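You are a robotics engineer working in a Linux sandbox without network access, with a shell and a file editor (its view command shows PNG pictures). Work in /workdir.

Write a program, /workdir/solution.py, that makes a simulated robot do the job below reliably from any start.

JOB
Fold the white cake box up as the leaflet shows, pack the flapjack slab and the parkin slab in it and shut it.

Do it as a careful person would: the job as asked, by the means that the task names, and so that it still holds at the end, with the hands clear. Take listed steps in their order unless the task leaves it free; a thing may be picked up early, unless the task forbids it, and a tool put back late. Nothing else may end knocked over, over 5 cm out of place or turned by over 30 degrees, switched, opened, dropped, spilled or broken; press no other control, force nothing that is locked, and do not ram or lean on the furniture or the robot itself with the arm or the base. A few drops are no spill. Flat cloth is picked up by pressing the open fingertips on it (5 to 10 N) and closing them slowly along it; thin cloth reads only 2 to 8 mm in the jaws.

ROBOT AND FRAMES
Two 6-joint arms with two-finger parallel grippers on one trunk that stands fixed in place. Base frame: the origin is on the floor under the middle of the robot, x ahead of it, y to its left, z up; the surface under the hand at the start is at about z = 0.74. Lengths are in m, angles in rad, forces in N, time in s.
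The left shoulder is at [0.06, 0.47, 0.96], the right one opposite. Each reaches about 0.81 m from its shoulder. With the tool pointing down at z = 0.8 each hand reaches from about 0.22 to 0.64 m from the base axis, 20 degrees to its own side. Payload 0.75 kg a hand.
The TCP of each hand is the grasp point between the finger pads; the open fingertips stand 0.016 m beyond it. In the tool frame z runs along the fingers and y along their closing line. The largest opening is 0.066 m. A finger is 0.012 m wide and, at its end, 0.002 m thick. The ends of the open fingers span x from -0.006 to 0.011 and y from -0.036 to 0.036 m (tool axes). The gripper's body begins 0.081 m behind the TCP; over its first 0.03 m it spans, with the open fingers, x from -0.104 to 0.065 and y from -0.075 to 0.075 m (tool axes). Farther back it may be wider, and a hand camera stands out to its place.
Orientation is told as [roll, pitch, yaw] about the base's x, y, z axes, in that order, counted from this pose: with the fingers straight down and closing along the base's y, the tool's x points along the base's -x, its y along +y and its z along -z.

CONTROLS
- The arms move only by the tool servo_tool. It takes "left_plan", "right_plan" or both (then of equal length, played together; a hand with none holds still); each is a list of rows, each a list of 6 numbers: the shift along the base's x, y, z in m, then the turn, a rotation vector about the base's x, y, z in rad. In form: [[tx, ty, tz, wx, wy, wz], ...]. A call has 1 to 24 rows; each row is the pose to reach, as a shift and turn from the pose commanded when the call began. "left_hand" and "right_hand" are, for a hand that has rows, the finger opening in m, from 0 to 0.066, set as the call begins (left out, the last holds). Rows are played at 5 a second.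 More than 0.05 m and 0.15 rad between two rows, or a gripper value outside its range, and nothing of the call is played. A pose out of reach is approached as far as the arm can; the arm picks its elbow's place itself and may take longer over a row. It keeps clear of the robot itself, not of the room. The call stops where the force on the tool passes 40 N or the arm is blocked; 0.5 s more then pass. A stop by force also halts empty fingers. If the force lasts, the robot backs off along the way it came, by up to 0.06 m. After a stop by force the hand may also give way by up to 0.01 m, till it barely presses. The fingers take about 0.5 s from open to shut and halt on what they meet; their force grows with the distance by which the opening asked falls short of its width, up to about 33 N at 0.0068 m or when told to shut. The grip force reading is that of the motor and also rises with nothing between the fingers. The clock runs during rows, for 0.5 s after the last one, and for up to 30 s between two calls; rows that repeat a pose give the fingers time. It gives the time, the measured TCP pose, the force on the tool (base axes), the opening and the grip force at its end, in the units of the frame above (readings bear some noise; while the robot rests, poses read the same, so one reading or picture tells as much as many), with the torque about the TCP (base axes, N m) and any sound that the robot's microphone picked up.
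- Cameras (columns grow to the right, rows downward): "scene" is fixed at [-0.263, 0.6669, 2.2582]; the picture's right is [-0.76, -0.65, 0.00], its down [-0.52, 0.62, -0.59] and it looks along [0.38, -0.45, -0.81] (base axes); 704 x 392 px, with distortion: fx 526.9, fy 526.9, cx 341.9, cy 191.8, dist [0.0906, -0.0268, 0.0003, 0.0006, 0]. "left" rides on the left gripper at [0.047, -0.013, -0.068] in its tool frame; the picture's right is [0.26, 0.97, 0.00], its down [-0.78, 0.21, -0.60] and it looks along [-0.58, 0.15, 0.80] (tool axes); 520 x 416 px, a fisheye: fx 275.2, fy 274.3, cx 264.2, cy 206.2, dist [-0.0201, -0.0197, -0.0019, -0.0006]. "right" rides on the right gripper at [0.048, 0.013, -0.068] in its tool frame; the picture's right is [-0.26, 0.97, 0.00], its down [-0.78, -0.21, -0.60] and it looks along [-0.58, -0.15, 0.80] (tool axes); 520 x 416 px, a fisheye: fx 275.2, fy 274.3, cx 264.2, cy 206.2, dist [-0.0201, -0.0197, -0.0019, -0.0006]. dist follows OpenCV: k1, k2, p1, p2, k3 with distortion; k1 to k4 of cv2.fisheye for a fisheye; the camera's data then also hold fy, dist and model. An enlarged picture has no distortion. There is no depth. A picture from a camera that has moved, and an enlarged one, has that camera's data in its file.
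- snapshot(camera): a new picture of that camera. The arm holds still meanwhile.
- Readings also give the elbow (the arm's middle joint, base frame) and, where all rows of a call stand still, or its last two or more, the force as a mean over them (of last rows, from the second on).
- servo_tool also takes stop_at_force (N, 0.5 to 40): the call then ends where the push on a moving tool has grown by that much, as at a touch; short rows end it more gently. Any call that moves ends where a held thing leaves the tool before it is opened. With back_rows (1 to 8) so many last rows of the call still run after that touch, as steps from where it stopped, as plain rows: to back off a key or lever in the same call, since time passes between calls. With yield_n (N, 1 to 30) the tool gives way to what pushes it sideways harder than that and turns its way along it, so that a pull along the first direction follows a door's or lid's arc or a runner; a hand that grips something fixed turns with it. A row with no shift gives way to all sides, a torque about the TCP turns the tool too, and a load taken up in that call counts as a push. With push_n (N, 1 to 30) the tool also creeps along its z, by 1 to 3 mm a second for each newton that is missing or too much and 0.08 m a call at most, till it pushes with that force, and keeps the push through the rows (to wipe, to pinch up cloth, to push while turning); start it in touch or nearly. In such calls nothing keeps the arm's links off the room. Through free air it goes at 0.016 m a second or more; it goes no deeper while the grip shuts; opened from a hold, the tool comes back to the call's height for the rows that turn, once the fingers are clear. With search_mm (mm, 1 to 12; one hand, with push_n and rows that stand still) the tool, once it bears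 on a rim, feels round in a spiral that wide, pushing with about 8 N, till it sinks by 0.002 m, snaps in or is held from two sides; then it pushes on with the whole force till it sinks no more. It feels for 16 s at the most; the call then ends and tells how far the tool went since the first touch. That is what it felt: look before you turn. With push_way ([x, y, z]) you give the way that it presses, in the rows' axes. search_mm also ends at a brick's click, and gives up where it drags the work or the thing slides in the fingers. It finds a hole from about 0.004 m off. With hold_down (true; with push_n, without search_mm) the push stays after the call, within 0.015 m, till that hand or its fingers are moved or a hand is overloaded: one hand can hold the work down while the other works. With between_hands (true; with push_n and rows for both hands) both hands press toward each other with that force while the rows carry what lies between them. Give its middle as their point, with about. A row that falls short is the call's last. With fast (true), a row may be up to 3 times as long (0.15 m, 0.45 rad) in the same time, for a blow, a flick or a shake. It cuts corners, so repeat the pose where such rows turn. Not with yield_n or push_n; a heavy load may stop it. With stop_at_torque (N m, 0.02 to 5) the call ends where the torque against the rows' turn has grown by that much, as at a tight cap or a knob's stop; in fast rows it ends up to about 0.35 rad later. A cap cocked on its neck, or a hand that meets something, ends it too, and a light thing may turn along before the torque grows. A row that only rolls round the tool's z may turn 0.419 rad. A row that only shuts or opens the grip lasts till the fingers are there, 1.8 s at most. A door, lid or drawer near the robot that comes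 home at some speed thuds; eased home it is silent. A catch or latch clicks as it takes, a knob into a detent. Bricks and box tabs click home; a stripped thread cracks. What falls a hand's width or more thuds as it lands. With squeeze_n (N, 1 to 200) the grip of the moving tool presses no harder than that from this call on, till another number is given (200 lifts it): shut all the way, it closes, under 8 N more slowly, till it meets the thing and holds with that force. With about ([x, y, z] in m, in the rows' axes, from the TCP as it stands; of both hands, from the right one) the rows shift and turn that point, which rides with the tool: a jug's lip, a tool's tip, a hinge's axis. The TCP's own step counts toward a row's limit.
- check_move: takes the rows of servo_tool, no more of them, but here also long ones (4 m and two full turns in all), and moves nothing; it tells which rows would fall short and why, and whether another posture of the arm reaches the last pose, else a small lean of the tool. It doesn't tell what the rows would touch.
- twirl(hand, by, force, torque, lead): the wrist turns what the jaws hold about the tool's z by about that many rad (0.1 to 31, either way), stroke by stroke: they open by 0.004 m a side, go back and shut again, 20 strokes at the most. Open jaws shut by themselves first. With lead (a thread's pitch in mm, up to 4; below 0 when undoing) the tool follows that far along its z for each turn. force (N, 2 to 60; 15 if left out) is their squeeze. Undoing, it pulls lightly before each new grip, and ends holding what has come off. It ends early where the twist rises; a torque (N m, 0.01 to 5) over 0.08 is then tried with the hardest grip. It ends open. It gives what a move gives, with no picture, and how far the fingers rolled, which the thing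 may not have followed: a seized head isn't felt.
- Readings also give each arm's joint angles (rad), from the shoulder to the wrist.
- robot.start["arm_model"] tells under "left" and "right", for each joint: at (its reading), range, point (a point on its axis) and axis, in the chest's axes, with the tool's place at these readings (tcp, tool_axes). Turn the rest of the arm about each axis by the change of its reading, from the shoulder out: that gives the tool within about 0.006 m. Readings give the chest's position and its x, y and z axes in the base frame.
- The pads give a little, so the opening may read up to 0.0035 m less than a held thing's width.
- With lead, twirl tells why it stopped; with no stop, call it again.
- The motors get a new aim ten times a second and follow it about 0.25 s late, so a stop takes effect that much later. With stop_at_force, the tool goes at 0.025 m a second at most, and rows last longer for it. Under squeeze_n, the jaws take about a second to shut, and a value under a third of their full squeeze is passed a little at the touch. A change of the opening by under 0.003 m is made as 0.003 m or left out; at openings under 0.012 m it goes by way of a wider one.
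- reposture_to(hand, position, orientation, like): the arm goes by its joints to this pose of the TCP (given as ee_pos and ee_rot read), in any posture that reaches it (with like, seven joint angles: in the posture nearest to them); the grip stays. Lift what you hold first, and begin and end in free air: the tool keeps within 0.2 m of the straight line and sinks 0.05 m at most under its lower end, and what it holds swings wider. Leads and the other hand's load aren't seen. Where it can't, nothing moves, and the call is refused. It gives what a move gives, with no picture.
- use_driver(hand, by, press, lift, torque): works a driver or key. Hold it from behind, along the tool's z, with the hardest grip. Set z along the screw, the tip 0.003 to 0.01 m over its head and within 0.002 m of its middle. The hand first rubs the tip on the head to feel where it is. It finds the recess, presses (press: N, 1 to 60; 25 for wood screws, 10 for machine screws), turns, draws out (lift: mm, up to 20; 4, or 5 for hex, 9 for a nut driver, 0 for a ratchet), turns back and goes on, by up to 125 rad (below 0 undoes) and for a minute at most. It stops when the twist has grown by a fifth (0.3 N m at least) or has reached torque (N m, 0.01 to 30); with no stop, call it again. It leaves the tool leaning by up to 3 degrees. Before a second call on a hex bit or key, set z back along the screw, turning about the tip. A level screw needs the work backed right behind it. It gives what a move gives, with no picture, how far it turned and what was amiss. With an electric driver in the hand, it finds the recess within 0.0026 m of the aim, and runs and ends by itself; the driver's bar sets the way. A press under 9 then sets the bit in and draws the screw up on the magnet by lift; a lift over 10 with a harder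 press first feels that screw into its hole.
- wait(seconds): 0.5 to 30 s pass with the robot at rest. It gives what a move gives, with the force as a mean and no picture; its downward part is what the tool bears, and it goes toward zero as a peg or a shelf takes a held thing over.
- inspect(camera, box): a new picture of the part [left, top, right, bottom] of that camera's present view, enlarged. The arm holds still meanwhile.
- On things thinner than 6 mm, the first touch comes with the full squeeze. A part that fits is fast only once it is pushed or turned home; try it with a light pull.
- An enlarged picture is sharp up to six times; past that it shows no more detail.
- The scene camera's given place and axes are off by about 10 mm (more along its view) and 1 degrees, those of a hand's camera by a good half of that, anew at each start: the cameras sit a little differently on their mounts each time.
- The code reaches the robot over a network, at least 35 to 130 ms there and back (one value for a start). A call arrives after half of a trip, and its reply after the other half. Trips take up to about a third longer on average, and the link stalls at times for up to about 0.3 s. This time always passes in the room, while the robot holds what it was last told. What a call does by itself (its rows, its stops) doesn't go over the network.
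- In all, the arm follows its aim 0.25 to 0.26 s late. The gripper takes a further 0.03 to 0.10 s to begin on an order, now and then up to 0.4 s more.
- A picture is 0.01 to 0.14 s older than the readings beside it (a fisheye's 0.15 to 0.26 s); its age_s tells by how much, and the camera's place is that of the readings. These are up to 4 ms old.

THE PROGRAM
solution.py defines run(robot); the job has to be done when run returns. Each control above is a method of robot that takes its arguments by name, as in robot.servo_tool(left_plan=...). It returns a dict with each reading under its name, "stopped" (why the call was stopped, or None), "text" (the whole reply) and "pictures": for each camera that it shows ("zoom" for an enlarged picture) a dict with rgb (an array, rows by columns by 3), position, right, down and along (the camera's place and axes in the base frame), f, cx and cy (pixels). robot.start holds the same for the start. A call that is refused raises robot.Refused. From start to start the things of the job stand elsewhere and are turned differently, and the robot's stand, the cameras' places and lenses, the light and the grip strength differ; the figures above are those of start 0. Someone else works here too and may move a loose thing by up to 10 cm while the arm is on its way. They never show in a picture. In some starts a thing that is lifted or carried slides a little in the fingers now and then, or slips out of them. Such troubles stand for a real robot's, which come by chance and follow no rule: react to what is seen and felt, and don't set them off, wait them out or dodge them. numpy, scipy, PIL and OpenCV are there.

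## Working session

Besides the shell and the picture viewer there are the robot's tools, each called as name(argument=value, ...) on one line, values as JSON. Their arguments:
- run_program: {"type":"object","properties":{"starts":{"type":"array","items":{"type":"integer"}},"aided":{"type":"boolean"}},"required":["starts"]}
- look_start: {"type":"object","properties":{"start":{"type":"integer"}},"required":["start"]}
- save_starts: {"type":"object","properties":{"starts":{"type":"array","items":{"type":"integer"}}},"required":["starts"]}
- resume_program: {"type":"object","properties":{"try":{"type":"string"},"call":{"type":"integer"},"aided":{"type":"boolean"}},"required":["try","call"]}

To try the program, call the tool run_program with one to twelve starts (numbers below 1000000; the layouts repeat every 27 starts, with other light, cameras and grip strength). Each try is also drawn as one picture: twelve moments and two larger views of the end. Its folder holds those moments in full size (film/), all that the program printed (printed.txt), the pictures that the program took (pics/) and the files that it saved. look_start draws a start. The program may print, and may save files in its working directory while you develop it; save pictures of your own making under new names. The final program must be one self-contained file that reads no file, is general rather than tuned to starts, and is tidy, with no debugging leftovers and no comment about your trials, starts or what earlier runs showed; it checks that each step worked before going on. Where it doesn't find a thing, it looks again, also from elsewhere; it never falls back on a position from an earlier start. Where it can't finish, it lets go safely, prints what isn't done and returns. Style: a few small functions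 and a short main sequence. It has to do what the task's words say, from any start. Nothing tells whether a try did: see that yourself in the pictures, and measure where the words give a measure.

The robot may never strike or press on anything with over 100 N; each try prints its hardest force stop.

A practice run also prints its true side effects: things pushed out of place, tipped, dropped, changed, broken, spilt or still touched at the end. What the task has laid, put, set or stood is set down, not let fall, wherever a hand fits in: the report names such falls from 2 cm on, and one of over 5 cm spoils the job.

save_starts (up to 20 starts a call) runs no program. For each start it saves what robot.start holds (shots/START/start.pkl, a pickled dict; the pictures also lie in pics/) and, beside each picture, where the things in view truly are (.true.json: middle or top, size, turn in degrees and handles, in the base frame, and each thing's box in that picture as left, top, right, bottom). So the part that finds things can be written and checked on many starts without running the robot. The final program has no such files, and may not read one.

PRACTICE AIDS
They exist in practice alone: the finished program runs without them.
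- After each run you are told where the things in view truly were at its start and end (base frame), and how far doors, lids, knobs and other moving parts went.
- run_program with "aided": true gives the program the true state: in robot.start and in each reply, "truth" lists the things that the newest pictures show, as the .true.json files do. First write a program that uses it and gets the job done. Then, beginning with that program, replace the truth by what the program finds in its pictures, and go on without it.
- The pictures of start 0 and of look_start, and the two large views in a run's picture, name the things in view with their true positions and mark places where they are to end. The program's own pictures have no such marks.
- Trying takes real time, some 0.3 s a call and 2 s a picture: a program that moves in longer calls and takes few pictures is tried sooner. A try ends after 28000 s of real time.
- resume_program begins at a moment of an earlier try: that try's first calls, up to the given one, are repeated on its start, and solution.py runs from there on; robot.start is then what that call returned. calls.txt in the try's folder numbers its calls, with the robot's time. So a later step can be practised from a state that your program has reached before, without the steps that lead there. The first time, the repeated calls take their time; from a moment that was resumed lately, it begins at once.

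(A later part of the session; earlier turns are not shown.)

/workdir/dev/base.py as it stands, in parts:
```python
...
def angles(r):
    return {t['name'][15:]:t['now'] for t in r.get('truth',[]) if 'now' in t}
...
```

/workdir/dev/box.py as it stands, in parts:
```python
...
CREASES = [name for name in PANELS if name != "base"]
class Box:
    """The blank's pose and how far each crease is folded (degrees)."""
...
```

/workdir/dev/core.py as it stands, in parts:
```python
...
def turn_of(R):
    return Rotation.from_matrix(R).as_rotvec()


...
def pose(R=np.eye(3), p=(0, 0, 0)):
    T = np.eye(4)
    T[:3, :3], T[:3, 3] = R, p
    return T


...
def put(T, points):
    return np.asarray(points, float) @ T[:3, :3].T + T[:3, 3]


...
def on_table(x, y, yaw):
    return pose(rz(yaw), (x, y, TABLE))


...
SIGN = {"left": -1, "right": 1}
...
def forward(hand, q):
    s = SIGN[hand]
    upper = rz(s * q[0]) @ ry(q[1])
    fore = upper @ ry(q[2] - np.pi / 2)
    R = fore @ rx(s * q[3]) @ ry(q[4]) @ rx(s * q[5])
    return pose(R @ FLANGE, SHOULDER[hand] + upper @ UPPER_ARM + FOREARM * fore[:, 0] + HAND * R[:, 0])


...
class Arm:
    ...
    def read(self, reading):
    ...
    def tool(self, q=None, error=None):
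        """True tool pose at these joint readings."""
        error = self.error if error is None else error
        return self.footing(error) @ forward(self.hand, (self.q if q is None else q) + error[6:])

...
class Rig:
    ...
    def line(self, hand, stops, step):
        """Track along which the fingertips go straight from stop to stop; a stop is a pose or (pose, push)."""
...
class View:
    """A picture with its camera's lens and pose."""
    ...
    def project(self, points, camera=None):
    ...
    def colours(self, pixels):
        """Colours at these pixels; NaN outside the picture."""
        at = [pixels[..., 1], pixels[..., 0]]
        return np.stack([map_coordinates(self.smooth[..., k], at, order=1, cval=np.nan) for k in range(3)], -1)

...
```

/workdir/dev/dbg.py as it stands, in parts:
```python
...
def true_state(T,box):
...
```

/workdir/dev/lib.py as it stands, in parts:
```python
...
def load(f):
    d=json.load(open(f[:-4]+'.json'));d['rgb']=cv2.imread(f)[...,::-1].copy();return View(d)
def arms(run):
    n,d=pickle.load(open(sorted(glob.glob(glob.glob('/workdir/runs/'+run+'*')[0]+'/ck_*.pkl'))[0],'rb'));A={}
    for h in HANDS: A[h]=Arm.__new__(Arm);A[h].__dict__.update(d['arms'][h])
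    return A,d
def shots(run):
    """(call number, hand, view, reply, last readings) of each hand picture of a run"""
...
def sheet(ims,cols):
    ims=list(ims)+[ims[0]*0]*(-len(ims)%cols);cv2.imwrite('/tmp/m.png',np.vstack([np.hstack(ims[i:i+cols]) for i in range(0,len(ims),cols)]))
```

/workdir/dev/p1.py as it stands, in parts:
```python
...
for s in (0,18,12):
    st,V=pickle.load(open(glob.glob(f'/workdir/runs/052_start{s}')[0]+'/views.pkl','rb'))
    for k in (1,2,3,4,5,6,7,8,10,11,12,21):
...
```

View /tmp/m.png

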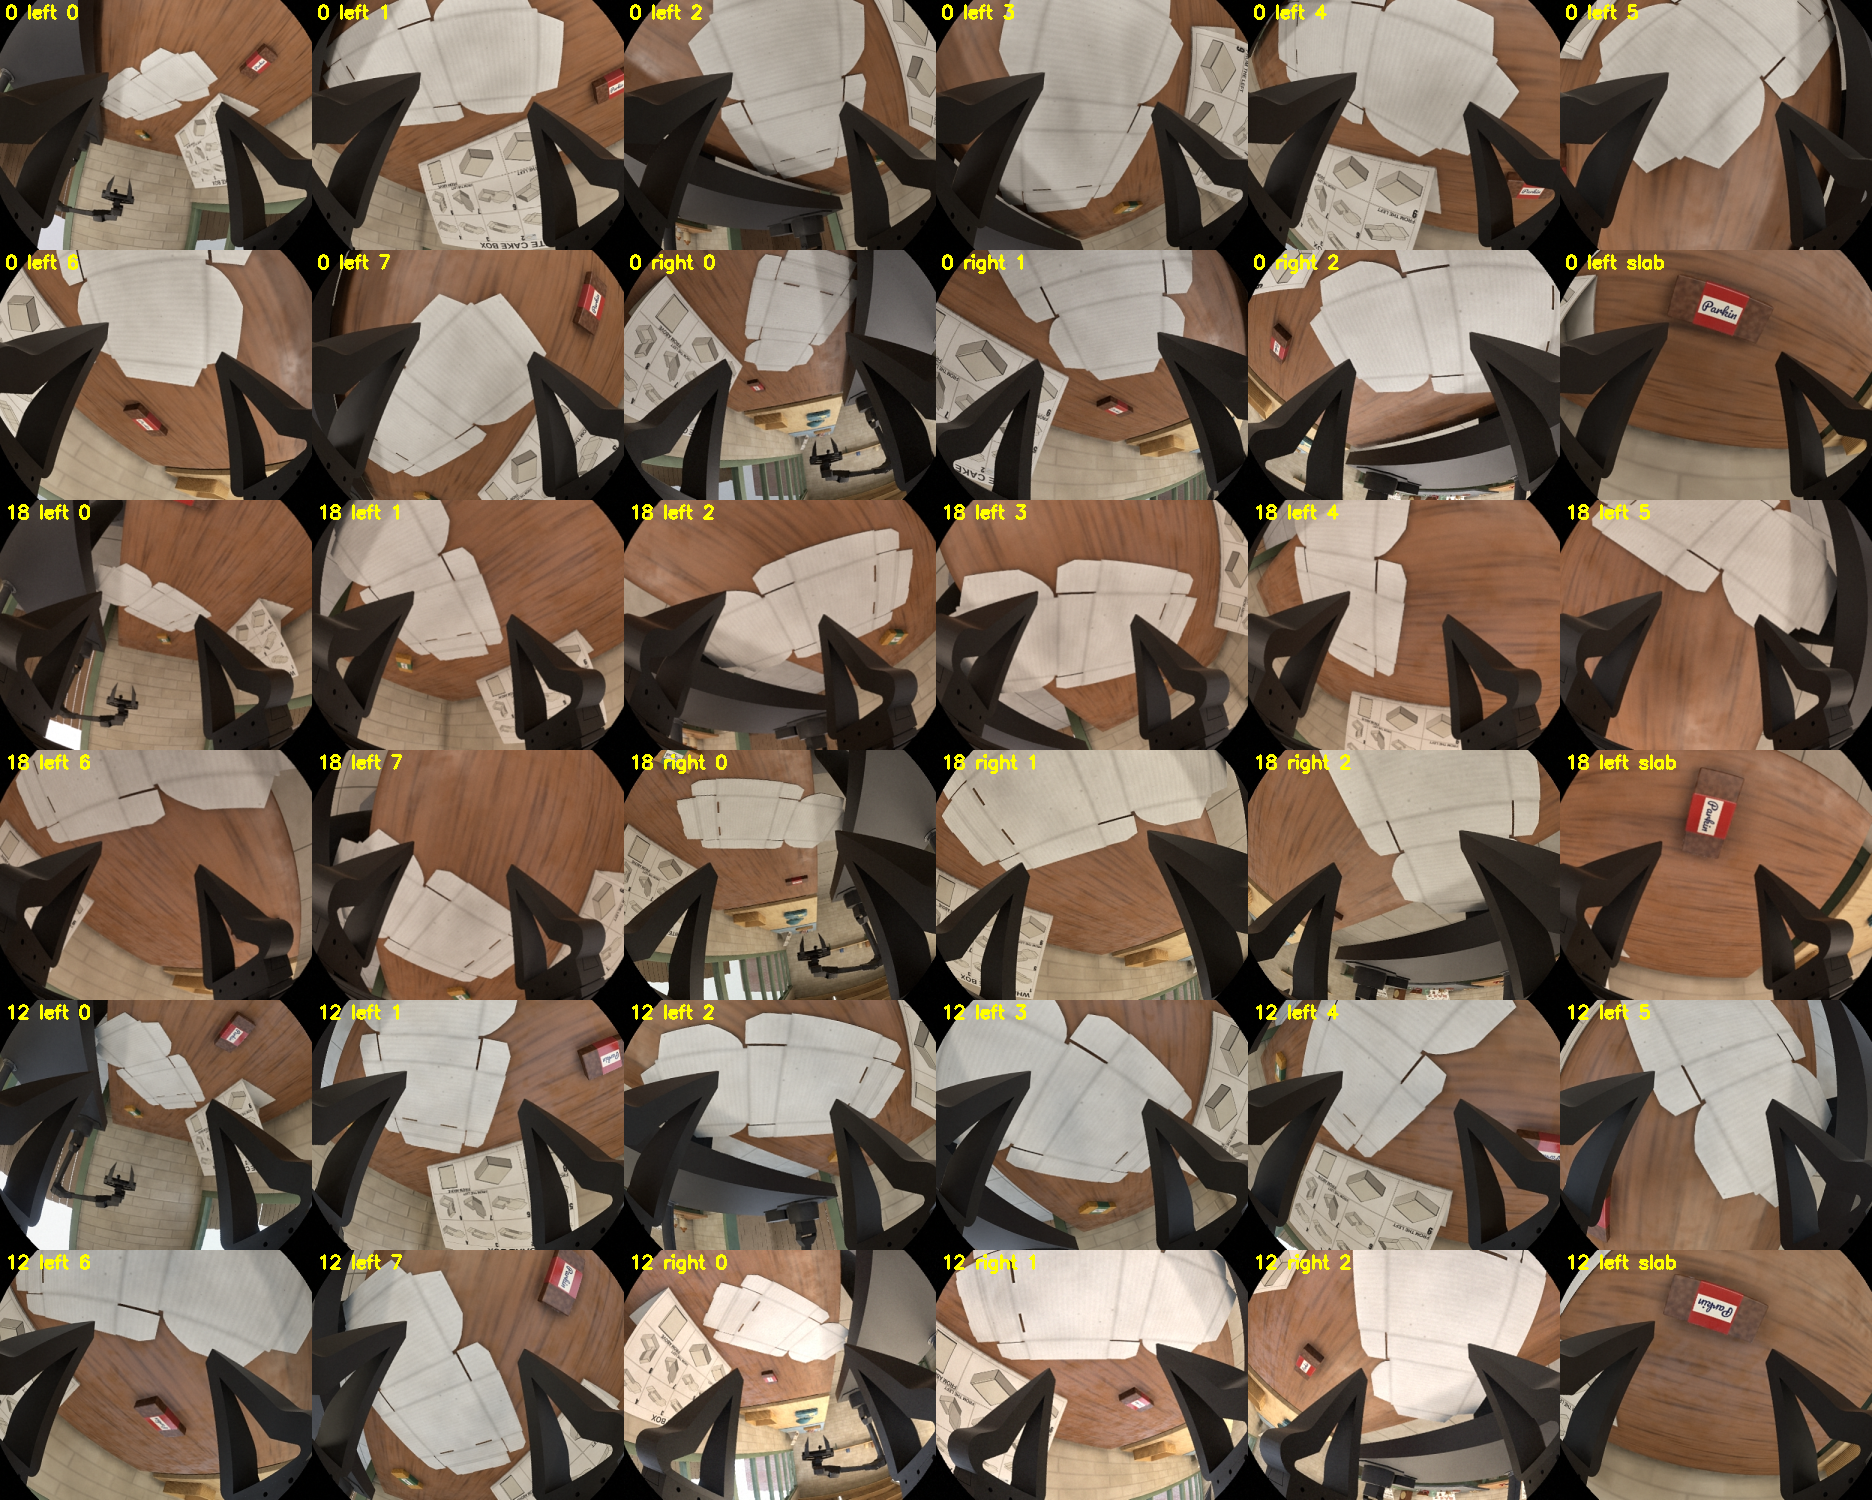

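```bash
cd /workdir/dev; cat > p2.py <<'E'
from lib import *
import matplotlib;matplotlib.use('Agg');import matplotlib.pyplot as plt
fig,ax=plt.subplots(6,4,figsize=(16,14));ax=ax.ravel();i=0
G=np.stack(np.meshgrid(np.arange(230,520,3),np.arange(-350,350,3),[740]),-1).reshape(-1,3)
for s in (0,5,7,12,14,18,23,25):
    st,V=pickle.load(open(glob.glob(f'/workdir/runs/052_start{s}')[0]+'/views.pkl','rb'))
    for cam in ('scene','left','right'):
        C=np.concatenate([View(v[2]).colours(View(v[2]).project(G)) for v in V if v[1]==cam and v[0] in ('scene',0,1,2,3)]);C=C[~np.isnan(C[:,0])]
        ax[i].hist2d(np.log((C[:,2]+2)/(C[:,0]+2)),C[:,2],(90,60),((-1.5,.4),(0,256)),norm=matplotlib.colors.LogNorm());ax[i].set_title(f'{s} {cam}');i+=1
plt.tight_layout();plt.savefig('/tmp/m.png',dpi=80)
E
python3 p2.py
```

```text
Traceback (most recent call last):
  File "/workdir/dev/p2.py", line 2, in <module>
    import matplotlib;matplotlib.use('Agg');import matplotlib.pyplot as plt
    ^^^^^^^^^^^^^^^^^
ModuleNotFoundError: No module named 'matplotlib'
```

View /tmp/m.png

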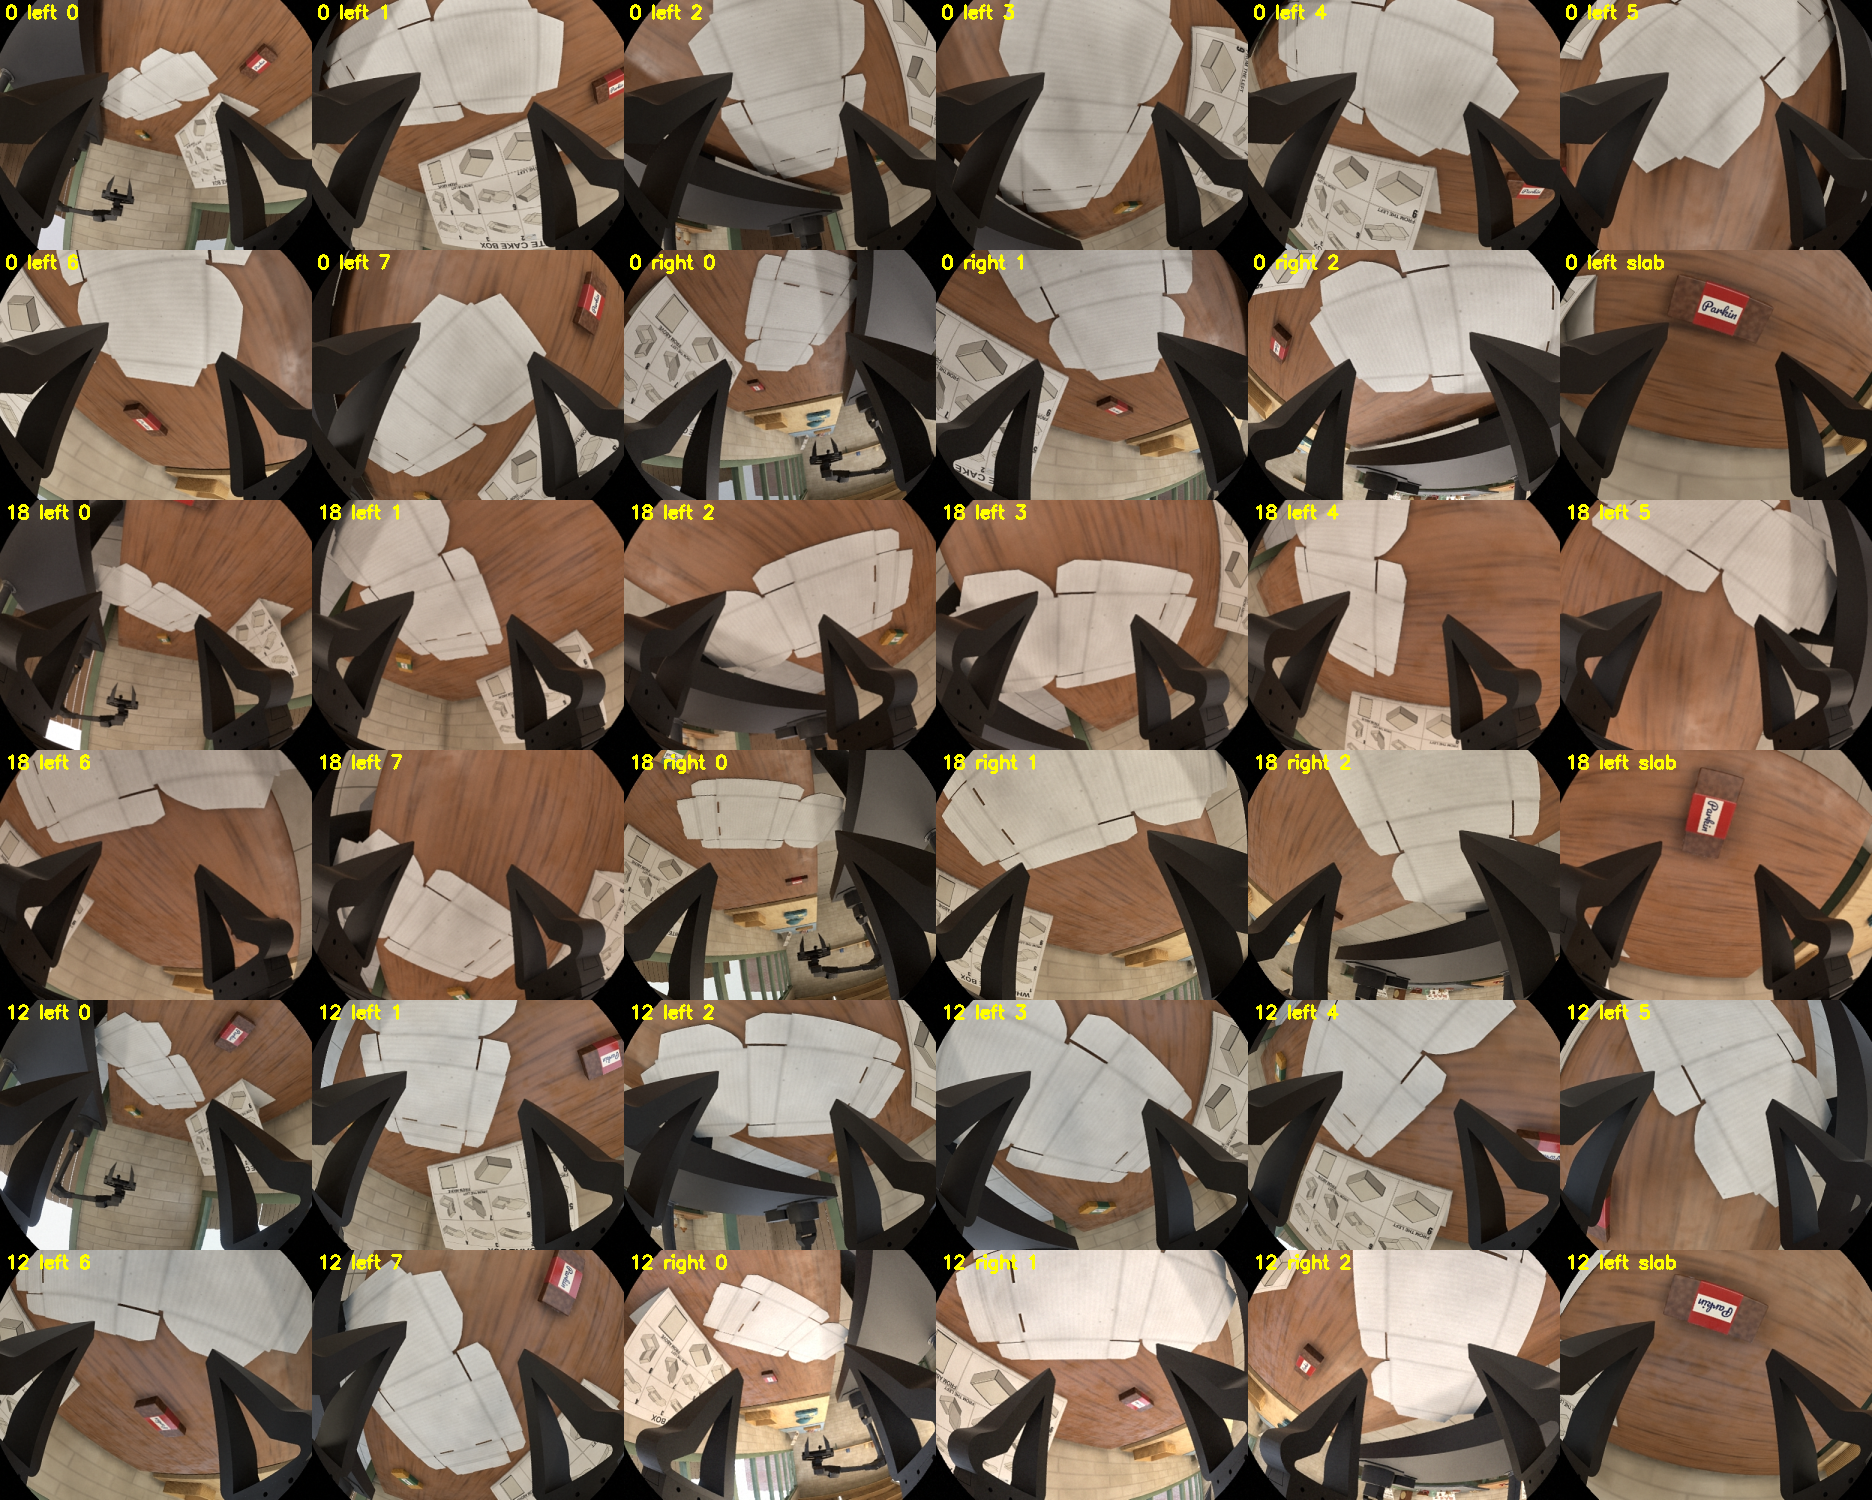

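```bash
cd /workdir/dev; cat > p2.py <<'E'
from lib import *
ims=[]
G=np.stack(np.meshgrid(np.arange(230,520,3),np.arange(-350,350,3),[740]),-1).reshape(-1,3)
for s in (0,5,7,12,14,18,23,25):
    st,V=pickle.load(open(glob.glob(f'/workdir/runs/052_start{s}')[0]+'/views.pkl','rb'))
    for cam in ('scene','left','right'):
        C=np.concatenate([View(v[2]).colours(View(v[2]).project(G)) for v in V if v[1]==cam and v[0] in ('scene',0,1,2,3)]);C=C[~np.isnan(C[:,0])]
        H=np.histogram2d(C[:,2],np.log((C[:,2]+2)/(C[:,0]+2)),(64,100),((0,256),(-1.5,.5)))[0][::-1]
        im=cv2.applyColorMap(np.uint8(np.clip(np.log1p(H)*35,0,255)),cv2.COLORMAP_INFERNO);im=cv2.resize(im,None,fx=2,fy=2,interpolation=0)
        for x in (-1,-.5,0): cv2.line(im,(int((x+1.5)*100),0),(int((x+1.5)*100),128),(90,90,90))
        cv2.putText(im,f'{s} {cam}',(2,12),0,.45,(0,255,255),1);ims.append(im)
sheet(ims,6)
E
rm /tmp/m.png; python3 p2.py
```

```text
(no output)
```

View /tmp/m.png

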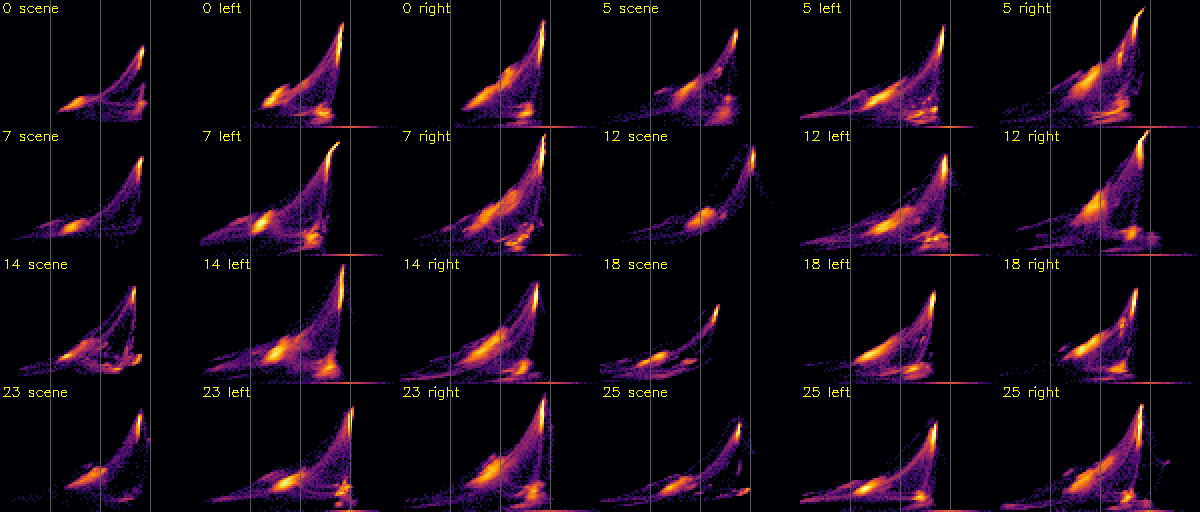

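```bash
cd /workdir/dev; cat > p3.py <<'E'
from lib import *
exec(open('dbg.py').read().split('class Spy')[0]);exec('NAMES='+open('dbg.py').read().split('NAMES=')[1].split('def peek')[0])
import re
out=[]
for r in range(25,52):
    R=glob.glob(f'/workdir/runs/{r:03d}*')[0]
    try: S=shots(f'{r:03d}')
    except Exception as e: print(r,e);continue
    P=[v for v in S if np.linalg.norm(forward(v.hand,v.q)[:3,3]-(340,-SIGN[v.hand]*340,1040))<60]
    for a in P:
        for b in P:
            if a.hand=='left' and b.n==a.n+1:
                T=a.reply.get('truth',[])+b.reply.get('truth',[]);box=true_state(T,Box(on_table(0,0,0)))
                print(r,a.n,box.pose[:3,3].round(),np.degrees(turn_of(box.pose[:3,:3])).round(),[int(round(x)) for x in box.angles.values()],len({t['name'] for t in T if 'now' in t}))
                out.append((r,a.n,[dict(file=v.file,hand=v.hand,q=v.q) for v in (a,b)],box.pose,box.angles))
print(CREASES);pickle.dump(out,open('folded.pkl','wb'))
E
python3 p3.py
```

```text
25 104 [341.  88. 740.] [ 0.  0. -0.] [64, 14, -1, 0, 0, 1, 0, 0, 0, 0, 1, 0, 1, 0] 12
27 97 [342.  80. 740.] [ 0.  0. -0.] [83, 2, -1, 0, 0, 1, 0, 0, 0, 0, 1, 0, 1, 0] 12
27 131 [267.  54. 740.] [ 0.  0. -0.] [60, 2, -1, 0, 0, 1, 0, 0, 0, 0, 0, 0, 0, 1] 12
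28 133 [282.  58. 786.] [ 0. 23. -1.] [66, 0, -1, -2, 0, 0, 0, 0, 0, 0, 1, 0, 1, 0] 12
29 73 [340. -60. 740.] [0. 0. 2.] [1, 21, 0, 0, 0, 0, 0, 0, 0, 0, 0, 26, 0, 0] 12
29 108 [343.  83. 740.] [0. 0. 0.] [82, 4, -1, 0, 1, 1, 0, 0, 0, 0, 1, 0, 1, 0] 12
29 142 [367. 115. 740.] [0. 0. 0.] [81, 4, -1, 0, 0, 1, 0, 0, 1, 0, 82, 4, -1, 0] 12
34 247 [375.  12. 740.] [ 0.  0. -0.] [89, 0, -1, 89, 90, 89, 0, 0, 1, 0, 90, 0, -1, 0] 12
34 280 [348. -91. 740.] [0. 0. 0.] [89, 0, 86, 89, 89, 90, 0, 0, 1, 0, 90, 90, 80, 0] 13
36 325 [420. -99. 740.] [0. 0. 0.] [89, 0, 86, 89, 88, 91, 0, 0, 103, 0, 90, 0, 80, 0] 11
36 360 [420. -99. 740.] [ 0.  0. -0.] [89, 90, 86, 89, 88, 91, 0, 0, 103, 0, 90, 0, 80, 0] 12
36 372 [ 388. -101.  740.] [ 0.  0. -0.] [89, 0, 86, 89, 88, 92, 0, 0, 103, 0, 90, 0, 80, 0] 11
36 402 [ 388. -100.  740.] [ 0.  0. -1.] [89, 0, 86, 89, 88, 92, 0, 0, 103, 0, 90, 0, 80, 0] 11
39 312 [348. -76. 788.] [-38.  -0.   0.] [89, 0, 85, 89, 83, 0, 38, 0, 1, 0, 89, 0, 85, 0] 11
40 314 [348. -76. 787.] [-38.  -0.   0.] [89, 0, 85, 90, 81, 0, 38, 0, 1, 0, 89, 0, 84, 0] 11
40 353 [ 424. -158.  787.] [-37.  -1.   2.] [89, 0, 85, 90, 81, 98, 38, 0, 0, 0, 89, 90, 84, 0] 12
40 389 [ 424. -158.  787.] [-37.  -1.   2.] [89, 0, 85, 90, 81, 98, 37, 0, 0, 0, 89, 90, 84, 0] 12
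40 419 [ 425. -158.  786.] [-37.  -1.   2.] [89, 0, 85, 90, 81, 98, 37, 0, 0, 73, 89, 90, 84, 0] 12
41 390 [ 424. -158.  787.] [-37.  -1.   2.] [89, 0, 85, 90, 81, 98, 37, 0, 88, 0, 89, 0, 84, 1] 12
41 418 [ 426. -158.  787.] [-37.  -1.   2.] [89, 0, 85, 90, 81, 98, 37, 0, 88, 74, 89, 0, 84, 1] 12
42 399 [ 424. -158.  787.] [-37.  -1.   2.] [89, 0, 85, 90, 81, 98, 37, 0, 88, 0, 89, 0, 84, 0] 12
43 401 [ 377. -129.  786.] [-37.  -0.   1.] [89, 0, 85, 90, 81, 98, 37, 0, 88, 0, 89, 0, 84, 90] 12
44 442 [ 378. -129.  786.] [-37.  -0.   1.] [89, 0, 85, 90, 81, 98, 36, 0, 88, 75, 89, 0, 84, 90] 12
44 470 [ 371. -113.  740.] [ 0.  0. -1.] [89, 0, 85, 89, 89, 90, 36, 0, 88, 75, 89, 0, 84, 90] 12
45 482 [334. -20. 740.] [0. 0. 0.] [89, 0, 85, 89, 88, 91, 36, 0, 88, 75, 89, 0, 84, 90] 12
45 528 [334. -20. 740.] [0. 0. 0.] [89, 0, 85, 89, 88, 91, 36, 0, 88, 75, 89, 0, 84, 90] 12
46 556 [334. -20. 740.] [0. 0. 0.] [89, 0, 85, 89, 88, 91, 36, 0, 88, 75, 89, 0, 84, 90] 12
46 602 [ 342. -140.  740.] [0. 0. 0.] [89, 0, 86, 89, 88, 91, 45, 23, 88, 31, 89, 0, 86, 90] 12
50 617 [336. -20. 740.] [0. 0. 0.] [90, 0, 0, 89, 88, 91, 87, 93, 0, 87, 90, 0, 0, 90] 9
50 620 [336. -20. 740.] [0. 0. 0.] [90, 0, 0, 89, 88, 91, 87, 93, 0, 87, 90, 0, 0, 90] 9
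51 40 [336.   4. 740.] [0. 0. 1.] [0, 0, 0, 0, 0, 0, 0, 0, 0, 0, 0, 0, 0, 0] 12
51 88 [333.  64. 740.] [0. 0. 9.] [83, 0, -1, 0, 0, 0, 0, 0, 0, 0, 0, 0, 0, 0] 12
51 138 [424.  21. 748.] [-1. -1.  0.] [0, -1, -1, 0, 0, 0, 0, 0, 0, 0, 0, 0, 0, 0] 12
['far side', 'far front ear', 'far back ear', 'front wall', 'wall top', 'inner wall', 'back wall', 'lid', 'far wing', 'flap', 'near side', 'near front ear', 'near back ear', 'near wing']
```

```bash
cd /workdir/dev; cat > p4.py <<'E'
from lib import *
F=pickle.load(open('folded.pkl','rb'));ims=[]
for key in ((29,142),(34,247),(34,280),(40,314),(44,442),(46,556),(50,620)):
    f=[f for f in F if f[:2]==key][0]
    for d in f[2]:
        v=load(d['file']);A,_=arms('008');u=v.project(put(f[3],(0,60,40)),A[d['hand']].tool(d['q'])@A[d['hand']].mount)
        u=np.clip(u,(150,120),(370,296)).astype(int);im=v.rgb[u[1]-120:u[1]+120,u[0]-150:u[0]+150,::-1]
        im=cv2.resize(im,None,fx=1.4,fy=1.4,interpolation=cv2.INTER_CUBIC).copy();cv2.putText(im,str(key)+d['hand'],(5,18),0,.6,(0,255,255),2);ims.append(im)
sheet(ims,4)
E
rm /tmp/m.png; python3 p4.py
```

```text
(no output)
```

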